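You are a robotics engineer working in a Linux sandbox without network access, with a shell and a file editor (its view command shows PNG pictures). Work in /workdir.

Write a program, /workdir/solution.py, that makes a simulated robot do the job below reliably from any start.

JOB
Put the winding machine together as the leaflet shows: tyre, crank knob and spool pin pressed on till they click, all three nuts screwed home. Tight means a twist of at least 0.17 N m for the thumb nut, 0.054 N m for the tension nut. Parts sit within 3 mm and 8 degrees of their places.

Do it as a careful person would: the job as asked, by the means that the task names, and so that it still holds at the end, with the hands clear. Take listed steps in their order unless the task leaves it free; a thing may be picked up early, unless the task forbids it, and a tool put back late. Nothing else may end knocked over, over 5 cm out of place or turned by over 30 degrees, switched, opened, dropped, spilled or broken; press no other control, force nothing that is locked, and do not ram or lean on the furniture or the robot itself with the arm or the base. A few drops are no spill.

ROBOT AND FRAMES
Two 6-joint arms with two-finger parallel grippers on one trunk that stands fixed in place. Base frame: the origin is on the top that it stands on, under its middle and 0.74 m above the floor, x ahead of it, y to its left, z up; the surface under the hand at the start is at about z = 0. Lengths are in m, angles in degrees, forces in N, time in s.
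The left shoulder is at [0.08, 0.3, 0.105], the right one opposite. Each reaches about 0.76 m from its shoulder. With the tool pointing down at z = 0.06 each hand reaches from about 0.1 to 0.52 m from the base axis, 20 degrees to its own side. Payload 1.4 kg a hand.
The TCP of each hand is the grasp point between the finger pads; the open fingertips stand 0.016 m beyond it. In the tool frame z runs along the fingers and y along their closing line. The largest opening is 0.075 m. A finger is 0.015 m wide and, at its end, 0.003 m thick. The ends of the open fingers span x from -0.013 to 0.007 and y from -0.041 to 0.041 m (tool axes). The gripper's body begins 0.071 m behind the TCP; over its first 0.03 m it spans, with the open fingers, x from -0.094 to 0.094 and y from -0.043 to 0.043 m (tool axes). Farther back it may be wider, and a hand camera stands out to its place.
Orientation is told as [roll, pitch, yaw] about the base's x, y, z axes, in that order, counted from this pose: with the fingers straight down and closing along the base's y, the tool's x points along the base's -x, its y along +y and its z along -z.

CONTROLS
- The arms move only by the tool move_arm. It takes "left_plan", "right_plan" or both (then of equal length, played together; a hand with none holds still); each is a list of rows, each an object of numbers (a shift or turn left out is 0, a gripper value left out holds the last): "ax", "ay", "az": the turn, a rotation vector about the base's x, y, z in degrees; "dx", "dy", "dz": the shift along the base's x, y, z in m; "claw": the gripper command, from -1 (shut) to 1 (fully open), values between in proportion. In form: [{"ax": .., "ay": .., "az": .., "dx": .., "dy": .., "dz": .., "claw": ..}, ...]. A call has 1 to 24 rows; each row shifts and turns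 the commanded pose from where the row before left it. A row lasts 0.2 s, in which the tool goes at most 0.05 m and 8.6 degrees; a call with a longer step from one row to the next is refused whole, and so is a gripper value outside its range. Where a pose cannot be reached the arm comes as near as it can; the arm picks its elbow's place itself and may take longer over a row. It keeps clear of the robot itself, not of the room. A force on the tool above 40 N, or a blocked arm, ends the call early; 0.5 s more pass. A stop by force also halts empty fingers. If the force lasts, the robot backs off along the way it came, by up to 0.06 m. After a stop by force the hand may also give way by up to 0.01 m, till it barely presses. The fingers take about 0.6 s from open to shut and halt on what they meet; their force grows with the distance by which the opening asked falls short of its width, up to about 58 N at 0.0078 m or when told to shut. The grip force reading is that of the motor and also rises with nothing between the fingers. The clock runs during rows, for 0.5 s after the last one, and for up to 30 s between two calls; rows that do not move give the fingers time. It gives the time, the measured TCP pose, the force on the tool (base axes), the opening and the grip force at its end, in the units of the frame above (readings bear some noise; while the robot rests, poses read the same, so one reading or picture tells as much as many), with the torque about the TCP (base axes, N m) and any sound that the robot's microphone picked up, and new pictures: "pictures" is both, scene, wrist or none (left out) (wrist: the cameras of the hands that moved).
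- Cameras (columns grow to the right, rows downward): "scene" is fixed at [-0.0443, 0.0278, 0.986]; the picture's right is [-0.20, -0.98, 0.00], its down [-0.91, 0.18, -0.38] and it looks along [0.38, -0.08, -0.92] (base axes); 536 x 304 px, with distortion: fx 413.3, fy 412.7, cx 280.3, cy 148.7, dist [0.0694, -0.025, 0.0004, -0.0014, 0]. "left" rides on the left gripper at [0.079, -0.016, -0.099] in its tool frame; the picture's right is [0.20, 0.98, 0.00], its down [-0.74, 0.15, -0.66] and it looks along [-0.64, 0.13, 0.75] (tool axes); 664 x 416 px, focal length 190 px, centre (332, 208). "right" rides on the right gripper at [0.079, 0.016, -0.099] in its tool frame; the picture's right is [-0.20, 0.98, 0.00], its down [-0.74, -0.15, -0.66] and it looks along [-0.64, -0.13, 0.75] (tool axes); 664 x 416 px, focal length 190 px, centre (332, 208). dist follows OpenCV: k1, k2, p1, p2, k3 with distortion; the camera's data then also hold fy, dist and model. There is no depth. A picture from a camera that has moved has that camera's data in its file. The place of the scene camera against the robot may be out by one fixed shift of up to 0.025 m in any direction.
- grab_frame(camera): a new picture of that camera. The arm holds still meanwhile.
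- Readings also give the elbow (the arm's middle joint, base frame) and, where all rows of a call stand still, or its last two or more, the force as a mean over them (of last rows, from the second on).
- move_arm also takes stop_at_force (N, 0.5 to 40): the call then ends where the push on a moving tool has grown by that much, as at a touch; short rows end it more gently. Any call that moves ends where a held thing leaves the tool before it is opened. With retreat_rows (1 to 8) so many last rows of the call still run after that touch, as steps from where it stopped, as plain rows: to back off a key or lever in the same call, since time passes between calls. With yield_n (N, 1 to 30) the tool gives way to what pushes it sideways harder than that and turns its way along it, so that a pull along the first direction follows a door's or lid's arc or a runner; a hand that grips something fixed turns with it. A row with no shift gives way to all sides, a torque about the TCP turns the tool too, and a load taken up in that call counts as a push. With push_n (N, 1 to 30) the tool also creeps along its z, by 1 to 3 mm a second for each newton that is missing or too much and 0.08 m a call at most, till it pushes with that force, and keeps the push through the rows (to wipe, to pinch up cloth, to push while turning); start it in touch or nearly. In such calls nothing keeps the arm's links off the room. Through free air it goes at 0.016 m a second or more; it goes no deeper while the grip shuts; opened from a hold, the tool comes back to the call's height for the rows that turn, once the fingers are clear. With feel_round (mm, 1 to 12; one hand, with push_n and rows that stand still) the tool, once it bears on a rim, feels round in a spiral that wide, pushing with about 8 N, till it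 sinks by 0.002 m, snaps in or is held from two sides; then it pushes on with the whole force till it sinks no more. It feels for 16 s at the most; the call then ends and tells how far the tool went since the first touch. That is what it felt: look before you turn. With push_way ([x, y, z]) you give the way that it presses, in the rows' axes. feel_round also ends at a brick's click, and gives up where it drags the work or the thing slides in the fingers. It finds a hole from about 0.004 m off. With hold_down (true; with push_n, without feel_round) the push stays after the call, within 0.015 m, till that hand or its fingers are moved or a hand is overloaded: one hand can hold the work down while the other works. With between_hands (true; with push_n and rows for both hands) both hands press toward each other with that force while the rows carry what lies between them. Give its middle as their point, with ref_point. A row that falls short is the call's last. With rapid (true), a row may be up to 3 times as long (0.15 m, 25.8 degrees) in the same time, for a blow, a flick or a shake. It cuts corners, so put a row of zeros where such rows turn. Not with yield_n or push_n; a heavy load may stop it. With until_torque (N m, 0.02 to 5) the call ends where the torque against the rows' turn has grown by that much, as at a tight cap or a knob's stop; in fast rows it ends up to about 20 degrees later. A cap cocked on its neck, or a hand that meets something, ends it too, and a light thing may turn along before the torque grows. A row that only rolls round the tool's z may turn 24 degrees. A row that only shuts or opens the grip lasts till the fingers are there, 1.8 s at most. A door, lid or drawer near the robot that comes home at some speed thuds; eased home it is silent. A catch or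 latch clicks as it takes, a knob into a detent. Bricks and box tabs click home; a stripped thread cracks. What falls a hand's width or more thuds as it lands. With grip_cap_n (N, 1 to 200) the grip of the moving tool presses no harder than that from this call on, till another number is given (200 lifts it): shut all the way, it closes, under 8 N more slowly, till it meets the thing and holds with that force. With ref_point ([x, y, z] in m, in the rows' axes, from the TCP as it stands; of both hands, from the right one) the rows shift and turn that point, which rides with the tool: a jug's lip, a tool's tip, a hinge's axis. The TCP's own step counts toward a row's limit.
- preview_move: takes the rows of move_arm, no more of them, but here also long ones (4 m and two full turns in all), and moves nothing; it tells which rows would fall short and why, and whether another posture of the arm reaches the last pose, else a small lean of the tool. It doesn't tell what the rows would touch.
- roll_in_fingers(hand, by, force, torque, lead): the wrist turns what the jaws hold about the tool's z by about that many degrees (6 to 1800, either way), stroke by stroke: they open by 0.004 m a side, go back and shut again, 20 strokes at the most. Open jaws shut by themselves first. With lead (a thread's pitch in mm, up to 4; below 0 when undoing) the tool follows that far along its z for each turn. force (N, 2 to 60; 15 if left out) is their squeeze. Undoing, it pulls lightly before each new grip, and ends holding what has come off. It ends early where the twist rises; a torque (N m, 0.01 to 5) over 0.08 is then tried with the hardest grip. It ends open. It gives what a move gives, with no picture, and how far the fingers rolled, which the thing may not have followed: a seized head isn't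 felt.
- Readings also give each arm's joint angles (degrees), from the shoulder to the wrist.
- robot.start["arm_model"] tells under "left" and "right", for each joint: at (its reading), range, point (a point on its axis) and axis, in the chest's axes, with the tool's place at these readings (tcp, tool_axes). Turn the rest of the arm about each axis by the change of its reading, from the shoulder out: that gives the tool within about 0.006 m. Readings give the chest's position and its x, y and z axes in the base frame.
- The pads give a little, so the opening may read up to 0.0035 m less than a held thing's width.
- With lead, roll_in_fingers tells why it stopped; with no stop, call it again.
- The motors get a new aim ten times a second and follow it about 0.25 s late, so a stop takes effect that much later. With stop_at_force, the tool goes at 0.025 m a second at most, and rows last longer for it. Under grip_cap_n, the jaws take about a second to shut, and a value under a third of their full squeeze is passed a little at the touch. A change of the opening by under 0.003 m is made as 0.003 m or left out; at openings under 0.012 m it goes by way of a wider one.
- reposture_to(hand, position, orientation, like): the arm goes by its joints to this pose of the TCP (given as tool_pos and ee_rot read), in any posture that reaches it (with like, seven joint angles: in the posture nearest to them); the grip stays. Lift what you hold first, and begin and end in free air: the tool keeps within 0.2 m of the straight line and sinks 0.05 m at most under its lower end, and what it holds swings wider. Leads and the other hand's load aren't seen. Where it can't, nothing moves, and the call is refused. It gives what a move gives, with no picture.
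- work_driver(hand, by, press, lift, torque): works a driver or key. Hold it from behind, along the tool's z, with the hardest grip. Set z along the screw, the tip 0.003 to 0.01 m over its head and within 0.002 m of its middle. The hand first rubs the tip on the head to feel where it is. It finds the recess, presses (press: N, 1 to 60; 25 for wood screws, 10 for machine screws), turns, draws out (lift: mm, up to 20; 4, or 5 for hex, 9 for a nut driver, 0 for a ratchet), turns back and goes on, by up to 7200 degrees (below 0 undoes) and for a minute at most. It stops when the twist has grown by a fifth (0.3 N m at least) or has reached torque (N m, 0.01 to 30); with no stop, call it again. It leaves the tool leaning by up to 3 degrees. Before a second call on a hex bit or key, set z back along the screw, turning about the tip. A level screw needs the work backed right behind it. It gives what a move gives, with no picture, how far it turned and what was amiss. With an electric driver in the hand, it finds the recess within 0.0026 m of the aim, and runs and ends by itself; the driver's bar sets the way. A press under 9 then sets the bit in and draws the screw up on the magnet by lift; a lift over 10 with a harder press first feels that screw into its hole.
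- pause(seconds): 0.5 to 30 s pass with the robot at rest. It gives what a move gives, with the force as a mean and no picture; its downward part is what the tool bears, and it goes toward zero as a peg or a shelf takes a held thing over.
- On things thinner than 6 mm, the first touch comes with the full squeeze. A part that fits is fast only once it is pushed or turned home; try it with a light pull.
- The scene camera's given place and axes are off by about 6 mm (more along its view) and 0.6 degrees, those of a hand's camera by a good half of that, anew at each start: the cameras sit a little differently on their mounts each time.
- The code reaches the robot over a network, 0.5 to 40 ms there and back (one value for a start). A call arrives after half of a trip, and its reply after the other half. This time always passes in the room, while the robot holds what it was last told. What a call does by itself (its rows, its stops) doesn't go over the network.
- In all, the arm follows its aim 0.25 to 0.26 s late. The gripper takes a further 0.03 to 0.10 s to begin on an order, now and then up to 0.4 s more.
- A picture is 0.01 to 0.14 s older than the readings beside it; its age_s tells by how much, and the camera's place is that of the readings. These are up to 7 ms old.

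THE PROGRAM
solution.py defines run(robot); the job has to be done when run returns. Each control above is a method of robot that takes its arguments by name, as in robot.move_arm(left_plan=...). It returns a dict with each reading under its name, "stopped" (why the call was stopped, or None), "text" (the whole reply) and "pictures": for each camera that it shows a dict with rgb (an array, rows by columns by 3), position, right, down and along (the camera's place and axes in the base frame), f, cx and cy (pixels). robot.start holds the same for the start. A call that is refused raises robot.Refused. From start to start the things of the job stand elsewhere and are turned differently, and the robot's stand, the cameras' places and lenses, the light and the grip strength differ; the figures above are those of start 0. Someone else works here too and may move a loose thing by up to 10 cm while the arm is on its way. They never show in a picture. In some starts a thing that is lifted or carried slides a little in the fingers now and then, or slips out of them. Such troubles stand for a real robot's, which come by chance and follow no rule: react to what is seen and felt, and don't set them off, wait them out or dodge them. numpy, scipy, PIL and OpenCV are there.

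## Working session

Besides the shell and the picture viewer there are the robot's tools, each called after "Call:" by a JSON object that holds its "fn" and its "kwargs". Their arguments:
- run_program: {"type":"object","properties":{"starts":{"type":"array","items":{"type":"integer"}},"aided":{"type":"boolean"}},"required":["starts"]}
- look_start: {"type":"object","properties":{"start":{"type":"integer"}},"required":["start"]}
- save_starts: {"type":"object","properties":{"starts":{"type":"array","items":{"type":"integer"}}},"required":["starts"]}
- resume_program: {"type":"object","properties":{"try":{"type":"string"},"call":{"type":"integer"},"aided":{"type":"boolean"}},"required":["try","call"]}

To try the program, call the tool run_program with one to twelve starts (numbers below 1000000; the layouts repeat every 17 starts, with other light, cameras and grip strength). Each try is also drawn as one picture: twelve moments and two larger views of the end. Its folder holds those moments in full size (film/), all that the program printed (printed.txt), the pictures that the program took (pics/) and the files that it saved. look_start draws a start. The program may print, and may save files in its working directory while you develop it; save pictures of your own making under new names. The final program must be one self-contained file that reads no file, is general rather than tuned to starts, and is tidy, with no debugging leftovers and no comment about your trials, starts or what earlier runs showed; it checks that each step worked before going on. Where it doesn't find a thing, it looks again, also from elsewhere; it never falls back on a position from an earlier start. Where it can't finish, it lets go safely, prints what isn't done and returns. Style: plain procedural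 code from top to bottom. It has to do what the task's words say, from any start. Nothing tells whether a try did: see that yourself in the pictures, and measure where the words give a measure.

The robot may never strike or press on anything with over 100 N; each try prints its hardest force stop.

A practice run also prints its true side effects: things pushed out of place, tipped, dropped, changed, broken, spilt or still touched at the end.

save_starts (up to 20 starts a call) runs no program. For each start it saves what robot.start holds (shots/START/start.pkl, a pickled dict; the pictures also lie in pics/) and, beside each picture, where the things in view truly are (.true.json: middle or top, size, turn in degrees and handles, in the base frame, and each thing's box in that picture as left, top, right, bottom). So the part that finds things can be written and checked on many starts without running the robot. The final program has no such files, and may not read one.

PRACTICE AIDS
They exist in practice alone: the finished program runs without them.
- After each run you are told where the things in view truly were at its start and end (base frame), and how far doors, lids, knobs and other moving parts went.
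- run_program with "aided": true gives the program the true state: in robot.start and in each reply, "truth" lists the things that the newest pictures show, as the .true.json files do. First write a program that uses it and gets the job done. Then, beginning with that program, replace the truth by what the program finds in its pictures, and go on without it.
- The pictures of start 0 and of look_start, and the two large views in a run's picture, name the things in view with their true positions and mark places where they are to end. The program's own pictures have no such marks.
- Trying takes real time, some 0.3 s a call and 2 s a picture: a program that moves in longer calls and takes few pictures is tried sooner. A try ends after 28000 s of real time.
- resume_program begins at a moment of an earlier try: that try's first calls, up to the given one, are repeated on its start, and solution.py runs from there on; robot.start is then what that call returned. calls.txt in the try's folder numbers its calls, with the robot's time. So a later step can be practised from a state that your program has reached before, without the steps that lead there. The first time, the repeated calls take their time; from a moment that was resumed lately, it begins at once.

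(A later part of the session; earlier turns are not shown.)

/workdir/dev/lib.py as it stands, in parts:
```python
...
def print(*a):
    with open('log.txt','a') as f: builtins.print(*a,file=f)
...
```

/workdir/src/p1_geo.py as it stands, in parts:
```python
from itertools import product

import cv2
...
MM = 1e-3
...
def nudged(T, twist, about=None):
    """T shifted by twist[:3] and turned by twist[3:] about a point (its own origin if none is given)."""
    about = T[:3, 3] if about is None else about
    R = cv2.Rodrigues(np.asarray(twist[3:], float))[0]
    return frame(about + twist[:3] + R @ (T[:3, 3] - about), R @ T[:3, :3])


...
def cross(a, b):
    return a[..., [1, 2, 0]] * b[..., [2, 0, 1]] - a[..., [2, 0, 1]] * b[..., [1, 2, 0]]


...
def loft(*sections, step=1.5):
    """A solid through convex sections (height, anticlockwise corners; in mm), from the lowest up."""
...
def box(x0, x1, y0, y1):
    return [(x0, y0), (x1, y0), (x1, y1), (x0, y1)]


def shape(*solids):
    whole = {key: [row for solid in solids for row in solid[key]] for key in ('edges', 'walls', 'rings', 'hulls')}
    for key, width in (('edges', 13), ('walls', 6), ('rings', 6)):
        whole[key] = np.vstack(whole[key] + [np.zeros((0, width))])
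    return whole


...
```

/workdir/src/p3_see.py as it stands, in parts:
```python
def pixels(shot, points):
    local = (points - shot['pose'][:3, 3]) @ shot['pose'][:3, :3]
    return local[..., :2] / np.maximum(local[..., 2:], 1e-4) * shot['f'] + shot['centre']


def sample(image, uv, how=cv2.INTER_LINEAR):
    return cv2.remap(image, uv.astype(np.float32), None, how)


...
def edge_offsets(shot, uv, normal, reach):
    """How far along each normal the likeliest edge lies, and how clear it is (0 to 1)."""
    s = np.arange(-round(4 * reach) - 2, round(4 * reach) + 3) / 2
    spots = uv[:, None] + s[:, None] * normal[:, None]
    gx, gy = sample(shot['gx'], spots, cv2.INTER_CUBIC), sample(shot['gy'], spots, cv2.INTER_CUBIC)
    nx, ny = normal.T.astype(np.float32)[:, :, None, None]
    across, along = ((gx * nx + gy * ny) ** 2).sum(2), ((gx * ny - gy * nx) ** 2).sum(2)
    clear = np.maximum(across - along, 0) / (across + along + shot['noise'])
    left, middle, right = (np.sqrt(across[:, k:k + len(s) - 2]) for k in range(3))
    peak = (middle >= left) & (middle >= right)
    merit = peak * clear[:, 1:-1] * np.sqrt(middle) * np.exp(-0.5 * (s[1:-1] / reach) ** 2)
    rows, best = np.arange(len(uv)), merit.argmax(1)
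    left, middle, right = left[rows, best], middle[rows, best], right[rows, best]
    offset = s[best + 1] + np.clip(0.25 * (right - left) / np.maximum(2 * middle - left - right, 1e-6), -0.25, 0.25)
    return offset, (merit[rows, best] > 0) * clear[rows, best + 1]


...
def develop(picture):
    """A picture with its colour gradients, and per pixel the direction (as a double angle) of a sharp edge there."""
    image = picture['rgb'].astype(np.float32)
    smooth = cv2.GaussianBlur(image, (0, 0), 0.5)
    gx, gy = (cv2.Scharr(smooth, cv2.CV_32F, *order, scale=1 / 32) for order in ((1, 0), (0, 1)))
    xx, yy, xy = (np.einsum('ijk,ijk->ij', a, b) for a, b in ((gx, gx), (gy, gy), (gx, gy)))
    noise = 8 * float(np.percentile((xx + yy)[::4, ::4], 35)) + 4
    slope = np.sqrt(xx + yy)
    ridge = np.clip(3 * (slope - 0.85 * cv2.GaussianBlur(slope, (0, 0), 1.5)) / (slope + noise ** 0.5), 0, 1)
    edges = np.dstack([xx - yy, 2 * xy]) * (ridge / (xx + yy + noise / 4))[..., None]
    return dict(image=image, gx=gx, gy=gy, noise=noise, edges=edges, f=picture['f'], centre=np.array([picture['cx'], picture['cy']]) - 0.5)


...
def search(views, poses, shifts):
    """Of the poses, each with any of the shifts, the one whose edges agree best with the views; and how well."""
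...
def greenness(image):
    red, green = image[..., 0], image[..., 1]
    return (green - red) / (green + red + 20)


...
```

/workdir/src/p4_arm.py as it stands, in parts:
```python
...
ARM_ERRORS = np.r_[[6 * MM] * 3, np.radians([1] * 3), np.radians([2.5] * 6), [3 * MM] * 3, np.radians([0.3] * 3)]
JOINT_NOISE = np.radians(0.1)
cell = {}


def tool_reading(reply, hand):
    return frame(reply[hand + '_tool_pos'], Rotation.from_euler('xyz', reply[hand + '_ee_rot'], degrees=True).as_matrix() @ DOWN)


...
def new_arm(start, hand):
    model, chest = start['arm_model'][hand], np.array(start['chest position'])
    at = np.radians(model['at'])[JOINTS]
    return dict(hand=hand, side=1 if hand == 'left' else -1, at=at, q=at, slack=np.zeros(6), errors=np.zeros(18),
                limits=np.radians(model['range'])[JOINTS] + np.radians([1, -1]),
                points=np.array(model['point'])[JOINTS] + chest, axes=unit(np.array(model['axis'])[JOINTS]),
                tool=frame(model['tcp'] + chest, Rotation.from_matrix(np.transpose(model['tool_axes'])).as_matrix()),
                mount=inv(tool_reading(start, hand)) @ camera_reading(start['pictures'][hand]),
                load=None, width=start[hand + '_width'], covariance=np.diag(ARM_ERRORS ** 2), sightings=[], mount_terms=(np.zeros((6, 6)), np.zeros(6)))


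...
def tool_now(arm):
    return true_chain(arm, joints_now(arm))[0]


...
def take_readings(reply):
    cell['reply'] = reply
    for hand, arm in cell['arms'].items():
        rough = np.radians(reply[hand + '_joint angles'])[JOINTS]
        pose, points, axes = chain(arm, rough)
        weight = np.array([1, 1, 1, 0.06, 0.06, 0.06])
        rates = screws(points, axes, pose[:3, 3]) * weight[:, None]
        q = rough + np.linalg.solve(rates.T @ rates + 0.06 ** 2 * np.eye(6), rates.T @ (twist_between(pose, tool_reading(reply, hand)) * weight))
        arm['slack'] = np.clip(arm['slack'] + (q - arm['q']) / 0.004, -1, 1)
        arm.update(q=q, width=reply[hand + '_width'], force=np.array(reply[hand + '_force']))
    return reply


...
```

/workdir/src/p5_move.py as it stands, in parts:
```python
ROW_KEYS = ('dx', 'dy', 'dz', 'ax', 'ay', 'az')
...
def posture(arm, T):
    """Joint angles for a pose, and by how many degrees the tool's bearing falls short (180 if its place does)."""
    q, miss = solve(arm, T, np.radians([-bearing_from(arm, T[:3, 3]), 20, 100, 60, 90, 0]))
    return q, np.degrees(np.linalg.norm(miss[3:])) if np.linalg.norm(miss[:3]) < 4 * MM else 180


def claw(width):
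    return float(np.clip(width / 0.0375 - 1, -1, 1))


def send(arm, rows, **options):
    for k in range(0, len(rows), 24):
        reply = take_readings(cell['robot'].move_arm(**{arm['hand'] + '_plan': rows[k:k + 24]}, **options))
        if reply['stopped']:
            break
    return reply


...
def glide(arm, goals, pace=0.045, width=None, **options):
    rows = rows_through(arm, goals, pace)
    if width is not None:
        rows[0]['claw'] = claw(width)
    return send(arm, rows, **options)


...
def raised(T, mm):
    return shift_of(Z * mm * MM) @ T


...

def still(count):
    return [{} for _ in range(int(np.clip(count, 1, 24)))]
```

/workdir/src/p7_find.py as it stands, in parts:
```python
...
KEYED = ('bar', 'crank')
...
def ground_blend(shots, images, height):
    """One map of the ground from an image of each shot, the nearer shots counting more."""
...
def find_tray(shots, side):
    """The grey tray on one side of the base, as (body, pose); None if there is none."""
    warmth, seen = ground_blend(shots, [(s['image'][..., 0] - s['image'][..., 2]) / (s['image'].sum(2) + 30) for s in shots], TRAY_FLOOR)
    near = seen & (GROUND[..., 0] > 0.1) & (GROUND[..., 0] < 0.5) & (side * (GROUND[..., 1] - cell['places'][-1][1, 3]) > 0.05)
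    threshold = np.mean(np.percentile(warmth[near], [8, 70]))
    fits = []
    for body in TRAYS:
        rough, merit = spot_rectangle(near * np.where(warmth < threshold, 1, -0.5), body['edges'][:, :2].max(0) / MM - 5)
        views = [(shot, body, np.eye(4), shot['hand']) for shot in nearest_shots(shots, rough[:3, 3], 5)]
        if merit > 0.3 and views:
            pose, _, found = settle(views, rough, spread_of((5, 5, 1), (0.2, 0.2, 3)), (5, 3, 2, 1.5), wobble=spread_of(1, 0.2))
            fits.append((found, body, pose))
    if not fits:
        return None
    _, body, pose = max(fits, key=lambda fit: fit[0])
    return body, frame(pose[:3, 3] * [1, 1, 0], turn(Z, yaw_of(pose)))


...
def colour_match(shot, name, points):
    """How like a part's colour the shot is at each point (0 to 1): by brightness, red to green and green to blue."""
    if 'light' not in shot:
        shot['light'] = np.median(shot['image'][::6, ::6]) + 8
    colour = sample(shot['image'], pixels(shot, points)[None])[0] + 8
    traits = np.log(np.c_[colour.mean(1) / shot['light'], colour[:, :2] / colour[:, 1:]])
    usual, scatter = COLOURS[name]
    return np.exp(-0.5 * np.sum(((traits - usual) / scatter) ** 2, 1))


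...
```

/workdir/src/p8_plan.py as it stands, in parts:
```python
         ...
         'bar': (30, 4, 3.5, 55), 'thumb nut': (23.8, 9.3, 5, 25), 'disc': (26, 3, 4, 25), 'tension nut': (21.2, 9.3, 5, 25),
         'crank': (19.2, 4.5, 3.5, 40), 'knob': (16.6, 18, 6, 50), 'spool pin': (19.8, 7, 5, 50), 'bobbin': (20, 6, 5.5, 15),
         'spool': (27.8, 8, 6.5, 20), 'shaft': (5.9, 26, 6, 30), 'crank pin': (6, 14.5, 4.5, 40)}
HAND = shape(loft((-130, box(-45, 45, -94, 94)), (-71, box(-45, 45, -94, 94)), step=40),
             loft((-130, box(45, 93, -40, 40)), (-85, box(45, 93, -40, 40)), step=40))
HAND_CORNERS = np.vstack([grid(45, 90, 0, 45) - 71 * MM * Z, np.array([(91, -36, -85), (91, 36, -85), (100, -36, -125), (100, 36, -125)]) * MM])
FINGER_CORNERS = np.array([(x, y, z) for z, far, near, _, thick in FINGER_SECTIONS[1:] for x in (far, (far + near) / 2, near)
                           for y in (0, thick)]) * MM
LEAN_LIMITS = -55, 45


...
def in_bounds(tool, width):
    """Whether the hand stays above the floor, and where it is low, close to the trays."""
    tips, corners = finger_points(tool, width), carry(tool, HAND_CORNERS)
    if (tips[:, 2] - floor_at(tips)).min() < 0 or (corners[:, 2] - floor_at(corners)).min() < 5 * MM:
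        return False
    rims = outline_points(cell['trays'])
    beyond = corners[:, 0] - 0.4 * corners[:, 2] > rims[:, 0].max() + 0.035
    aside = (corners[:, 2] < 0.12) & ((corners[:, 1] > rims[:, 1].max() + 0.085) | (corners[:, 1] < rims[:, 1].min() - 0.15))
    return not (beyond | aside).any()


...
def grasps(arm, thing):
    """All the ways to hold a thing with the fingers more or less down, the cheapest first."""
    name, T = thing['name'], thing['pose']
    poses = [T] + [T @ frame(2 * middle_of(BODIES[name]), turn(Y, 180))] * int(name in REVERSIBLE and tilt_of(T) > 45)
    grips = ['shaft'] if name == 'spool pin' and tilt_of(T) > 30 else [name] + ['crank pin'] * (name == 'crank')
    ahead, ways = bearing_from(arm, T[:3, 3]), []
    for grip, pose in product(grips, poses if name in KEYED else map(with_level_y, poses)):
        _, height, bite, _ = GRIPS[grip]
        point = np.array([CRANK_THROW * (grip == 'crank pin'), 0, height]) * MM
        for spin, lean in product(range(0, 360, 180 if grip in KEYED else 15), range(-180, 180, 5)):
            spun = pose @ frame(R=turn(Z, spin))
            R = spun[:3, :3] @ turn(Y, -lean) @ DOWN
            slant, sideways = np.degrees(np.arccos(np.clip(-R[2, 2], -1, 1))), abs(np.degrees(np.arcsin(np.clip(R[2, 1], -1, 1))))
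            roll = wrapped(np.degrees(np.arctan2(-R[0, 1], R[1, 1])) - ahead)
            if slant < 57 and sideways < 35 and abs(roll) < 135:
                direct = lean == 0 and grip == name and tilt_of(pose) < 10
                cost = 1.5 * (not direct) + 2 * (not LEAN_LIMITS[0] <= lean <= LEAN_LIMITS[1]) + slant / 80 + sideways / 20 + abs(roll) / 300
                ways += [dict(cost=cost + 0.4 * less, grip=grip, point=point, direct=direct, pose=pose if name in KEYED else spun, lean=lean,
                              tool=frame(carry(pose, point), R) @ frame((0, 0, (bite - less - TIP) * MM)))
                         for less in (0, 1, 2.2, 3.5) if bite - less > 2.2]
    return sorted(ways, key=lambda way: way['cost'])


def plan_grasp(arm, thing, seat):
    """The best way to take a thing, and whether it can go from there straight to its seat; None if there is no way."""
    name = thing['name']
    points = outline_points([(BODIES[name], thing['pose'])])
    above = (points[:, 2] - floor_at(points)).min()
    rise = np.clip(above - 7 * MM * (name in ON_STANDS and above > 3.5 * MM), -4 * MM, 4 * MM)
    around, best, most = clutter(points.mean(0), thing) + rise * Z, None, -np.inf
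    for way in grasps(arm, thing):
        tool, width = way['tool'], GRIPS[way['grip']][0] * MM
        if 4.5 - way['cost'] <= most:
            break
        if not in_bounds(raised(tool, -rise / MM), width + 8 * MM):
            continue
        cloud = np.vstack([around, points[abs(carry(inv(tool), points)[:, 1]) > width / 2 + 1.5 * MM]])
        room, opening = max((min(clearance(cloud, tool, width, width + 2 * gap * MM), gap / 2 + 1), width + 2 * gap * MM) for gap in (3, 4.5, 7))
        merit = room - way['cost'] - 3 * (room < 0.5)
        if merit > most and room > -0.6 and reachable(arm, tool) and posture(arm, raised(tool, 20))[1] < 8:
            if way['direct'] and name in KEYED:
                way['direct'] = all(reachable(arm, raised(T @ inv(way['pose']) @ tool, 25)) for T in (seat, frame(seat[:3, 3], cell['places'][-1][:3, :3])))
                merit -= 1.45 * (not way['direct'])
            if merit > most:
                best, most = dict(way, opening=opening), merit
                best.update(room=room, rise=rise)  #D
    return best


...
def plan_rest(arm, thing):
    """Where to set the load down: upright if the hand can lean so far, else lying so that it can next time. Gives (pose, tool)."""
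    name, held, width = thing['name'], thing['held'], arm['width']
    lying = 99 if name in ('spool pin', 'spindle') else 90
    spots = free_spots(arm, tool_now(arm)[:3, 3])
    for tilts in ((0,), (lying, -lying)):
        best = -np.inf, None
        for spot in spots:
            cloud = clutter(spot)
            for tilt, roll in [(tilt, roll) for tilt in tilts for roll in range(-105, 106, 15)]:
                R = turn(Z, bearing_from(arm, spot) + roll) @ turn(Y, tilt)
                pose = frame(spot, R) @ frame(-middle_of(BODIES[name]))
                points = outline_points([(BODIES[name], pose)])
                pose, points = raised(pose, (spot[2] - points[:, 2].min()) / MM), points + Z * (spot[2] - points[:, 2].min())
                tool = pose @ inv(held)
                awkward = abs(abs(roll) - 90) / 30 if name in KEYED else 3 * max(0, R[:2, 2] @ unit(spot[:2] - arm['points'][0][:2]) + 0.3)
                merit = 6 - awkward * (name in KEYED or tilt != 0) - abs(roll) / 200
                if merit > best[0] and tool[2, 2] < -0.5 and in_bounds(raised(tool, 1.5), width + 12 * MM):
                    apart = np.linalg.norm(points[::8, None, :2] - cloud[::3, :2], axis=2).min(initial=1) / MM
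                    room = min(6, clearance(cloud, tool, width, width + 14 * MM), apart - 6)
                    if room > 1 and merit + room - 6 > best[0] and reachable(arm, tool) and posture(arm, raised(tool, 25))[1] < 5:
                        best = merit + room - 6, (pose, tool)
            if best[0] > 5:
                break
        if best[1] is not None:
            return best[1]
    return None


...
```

```bash
cd /workdir; cp -r src tmp/src_ctx4; python - <<'E'
import re
def sub(path,old,new,count=1):
    s=open(path).read(); assert old in s,(path,old); open(path,'w').write(s.replace(old,new,count))
sub('src/p1_geo.py',"from itertools import product\n","import re\nfrom itertools import product\n")
# smaller shots
p='src/p3_see.py'
sub(p,"gx, gy = sample(shot['gx'], spots, cv2.INTER_CUBIC), sample(shot['gy'], spots, cv2.INTER_CUBIC)","gx, gy = (np.float32(sample(shot[key], spots, cv2.INTER_CUBIC)) / 64 for key in ('gx', 'gy'))")
sub(p,"""    image = picture['rgb'].astype(np.float32)
    smooth = cv2.GaussianBlur(image, (0, 0), 0.5)
""","""    smooth = cv2.GaussianBlur(np.float32(picture['rgb']), (0, 0), 0.5)
""")
sub(p,"    return dict(image=image, gx=gx, gy=gy, noise=noise, edges=edges, f=picture['f'], centre=np.array([picture['cx'], picture['cy']]) - 0.5)",
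"""    return dict(image=np.array(picture['rgb'], np.uint8), gx=np.int16(64 * gx), gy=np.int16(64 * gy), noise=noise, edges=edges,
                f=picture['f'], centre=np.array([picture['cx'], picture['cy']]) - 0.5)""")
sub(p,"    red, green = image[..., 0], image[..., 1]\n","    red, green = np.float32(image[..., 0]), np.float32(image[..., 1])\n")
p='src/p7_find.py'
sub(p,"    warmth, seen = ground_blend(shots, [(s['image'][..., 0] - s['image'][..., 2]) / (s['image'].sum(2) + 30) for s in shots], TRAY_FLOOR)",
"""    images = (np.float32(shot['image']) for shot in shots)
    warmth, seen = ground_blend(shots, ((image[..., 0] - image[..., 2]) / (image.sum(2) + 30) for image in images), TRAY_FLOOR)""")
sub(p,"pixels(shot, points)[None])[0] + 8\n","pixels(shot, points)[None])[0] + 8.0\n")
# arm state
p='src/p4_arm.py'
sub(p,"                load=None, width=start[hand + '_width'], covariance=np.diag(ARM_ERRORS ** 2), sightings=[], mount_terms=(np.zeros((6, 6)), np.zeros(6)))",
"""                aim=tool_reading(start, hand), load=None, width=start[hand + '_width'],
                covariance=np.diag(ARM_ERRORS ** 2), sightings=[], mount_terms=(np.zeros((6, 6)), np.zeros(6)))""")
sub(p,"""    cell['reply'] = reply
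""","""    cell['clicks'] += bool(re.search('heard:.*(snap|click)', reply['text']))
""")
sub(p,"arm.update(q=q, width=","arm.update(q=q, reading=tool_reading(reply, hand), width=")
sub(p,"cell = {}\n","cell = dict(clicks=0)\n")
p='src/p5_move.py'
sub(p,"""    for k in range(0, len(rows), 24):
        reply = take_readings(cell['robot'].move_arm(**{arm['hand'] + '_plan': rows[k:k + 24]}, **options))
        if reply['stopped']:
            break
    return reply
""","""    \"\"\"Plays rows, and keeps track of the pose that they command.\"\"\"
    for k in range(0, len(rows), 24):
        reply = take_readings(cell['robot'].move_arm(**{arm['hand'] + '_plan': rows[k:k + 24]}, **options))
        short = re.search(r'as far as the arm can: row (\\d+)', reply['text'])
        for row in rows[k:k + (int(short[1]) if short else 24)]:
            step = [row.get(key, 0) for key in ROW_KEYS]
            arm['aim'] = nudged(arm['aim'], np.r_[step[:3], np.radians(step[3:])])
        if reply['stopped'] or 'now the measured one' in reply['text']:
            arm['aim'] = arm['reading']
        if reply['stopped'] or short:
            break
    return reply
""")
sub(p,"""def still(count):""",'''def ease_off(arm):
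    """Takes the push out of the arm, without lifting the tool."""
    height = tool_now(arm)[2, 3]
    for _ in range(4):
        if arm['force'][2] < 2.5 or tool_now(arm)[2, 3] > height + 5 * MM:
            break
        glide(arm, [raised(tool_now(arm), 0.8 * arm['force'][2])], 0.01)


def lift(arm, mm):
    """Goes straight up."""
    above = raised(tool_now(arm), mm)
    glide(arm, [above], 0.012)
    if tool_now(arm)[2, 3] < above[2, 3] - 5 * MM and posture(arm, above)[1] < 10:
        glide(arm, [above], 0.012)


def roll_to(arm, angle, pace=23.5, width=None, **options):
    """Rolls the wrist alone to an angle, after setting the jaws."""
    before, by = arm['reading'][:3, 2], np.degrees(arm['q'][5]) - angle
    if before @ arm['aim'][:3, 2] < np.cos(np.radians(4)):
        arm['aim'] = arm['reading']
    count = int(abs(by) / pace) + 1
    rows = [dict(zip(ROW_KEYS[3:], (arm['aim'][:3, 2] * by / count).tolist()))] * count
    reply = send(arm, ([] if width is None else [dict(claw=claw(width))]) + rows, **options)
    # A roll about a wrong axis tips the tool, which tells where the commanded axis really lies.
    if width is not None and abs(by) > 90:
        arm['aim'] = nudged(arm['aim'], np.r_[0, 0, 0, cross(before, arm['reading'][:3, 2]) / 2])
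    print('  roll tip', np.degrees(cross(before, arm['reading'][:3, 2])), 'lag', np.degrees(cross(arm['reading'][:3, 2], arm['aim'][:3, 2])), 'j6 %.0f' % np.degrees(arm['q'][5]))  #D
    return reply


def still(count):''')
# hand model
p='src/p8_plan.py'
s=open(p).read()
a=s.index("HAND = shape("); b=s.index("FINGER_CORNERS =")
s=s[:a]+'''HAND_BLOCKS = [(-71, box(-95, 95, -44, 44)), (-62, box(-62, 20, -68, 68))]
HAND = shape(*[loft((-150, outline), (z, outline), step=200) for z, outline in HAND_BLOCKS])
HAND_CORNERS = np.array([(x, y, z) for front, outline in HAND_BLOCKS for x, y in outline for z in (front, -130)]) * MM
'''+s[b:]
s=s.replace("LEAN_LIMITS = -55, 45\n","")
s=s.replace("'knob': (16.6, 18, 6, 50)","'knob': (16.6, 19, 6, 50)")
s=s.replace("""    return not (beyond | aside).any()""","""    return not (beyond | aside | (np.hypot(*corners[:, :2].T) < 0.06)).any()""")
s=s.replace('''"""Whether the hand stays above the floor, and where it is low, close to the trays."""''','''"""Whether the hand stays above the floor, off the robot's pole and, where it is low, close to the trays."""''')
s=s.replace("if slant < 57 and","if slant < 47 and")
s=s.replace("cost = 1.5 * (not direct) + 2 * (not LEAN_LIMITS[0] <= lean <= LEAN_LIMITS[1]) + slant / 80 + sideways / 20 + abs(roll) / 300",
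"cost = 1.5 * (not direct) + np.interp(abs(lean), (45, 55, 60), (0, 0.5, 2)) + slant / 80 + sideways / 20 + abs(roll) / 300")
s=s.replace("        if 4.5 - way['cost'] <= most:","        if 4.5 - way['cost'] <= most:")
s=s.replace("merit = room - way['cost'] - 3 * (room < 0.5)\n        if merit > most and room > -0.6 and","merit = room - way['cost'] - 3 * (room < 0.5) - 3 * (room < -0.6)\n        if merit > most and room > -2.5 and")
s=s.replace("for tilts in ((0,), (lying, -lying)):","for tilts in ((0, 4, -4, 8, -8, 12, -12), (lying, -lying)):")
s=s.replace("merit = 6 - awkward * (name in KEYED or tilt != 0) - abs(roll) / 200\n                if merit > best[0] and tool[2, 2] < -0.5 and",
"merit = 6 - awkward * (name in KEYED or abs(tilt) > 45) - abs(roll) / 200 - (abs(tilt) < 45) * abs(tilt) / 8\n                if merit > best[0] and tool[2, 2] < -0.6 and")
s=s.replace("            if best[0] > 5:\n","            if best[0] > 4.4:\n")
open(p,'w').write(s)
E
grep -n "cell\['reply'\]\|lift" src/*.py | cut -c1-140
```

```text
src/p5_move.py:147:    """Takes the push out of the arm, without lifting the tool."""
src/p5_move.py:155:def lift(arm, mm):
src/p8_plan.py:165:def plan_yaw(arm, thing, seat, lift, rolls=range(-90, 91, 10)):
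src/p8_plan.py:173:        eye, top = (raised(tool, lift) @ camera_on_tool(arm))[:3, 3], raised(seat, lift - 5)[:3, 3] + 12 * MM * unit(tool
src/p8_plan.py:178:        if posture(arm, raised(tool, lift))[1] < 3 and reachable(arm, tool):
src/p9_handle.py:138:    """Takes a thing in the planned way and lifts it; False if that fails."""
src/p9_handle.py:175:def let_go(arm, gap=10, lift=30):
src/p9_handle.py:176:    """Opens the fingers and lifts them off the load."""
src/p9_handle.py:180:    if lift:
src/p9_handle.py:181:        glide(arm, [raised(tool_now(arm), lift)], 0.015)
src/p9_handle.py:258:    lift = entry - on_base[2, 3] / MM + 3
src/p9_handle.py:259:    yaw = 0 if name in KEYED else plan_yaw(arm, thing, seat, lift)
src/p9_handle.py:266:    go(arm, raised(aim(), lift + 8))
src/p9_handle.py:270:        arrive(arm, raised(aim(), lift + 1), 2.5 * MM, 2)
src/p9_handle.py:277:        arrive(arm, raised(goal, lift), 0.8 * MM, 5)
src/p9_handle.py:278:        print('TRY', name, nudge, 'start', twist_between(raised(goal, lift), tool_now(arm)) * [1e3, 1e3, 1e3, 57, 57, 5
src/p9_handle.py:279:        push(arm, 5, still(min(lift, depth + 9) / 2.2 + 3))
src/p9_handle.py:280:        if holding(arm) and lift - 3 - depth < height_over(arm, seat) < lift - 8:
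src/p9_handle.py:286:        print('  pushed to %.1f (want < %.1f)' % (height_over(arm, seat), lift - 3 - depth), twist_between(goal, tool_n
src/p9_handle.py:287:        if height_over(arm, seat) < lift - 3 - depth:
src/p9_handle.py:289:        glide(arm, [raised(tool_now(arm), lift + 7 - height_over(arm, seat))], 0.012)
```

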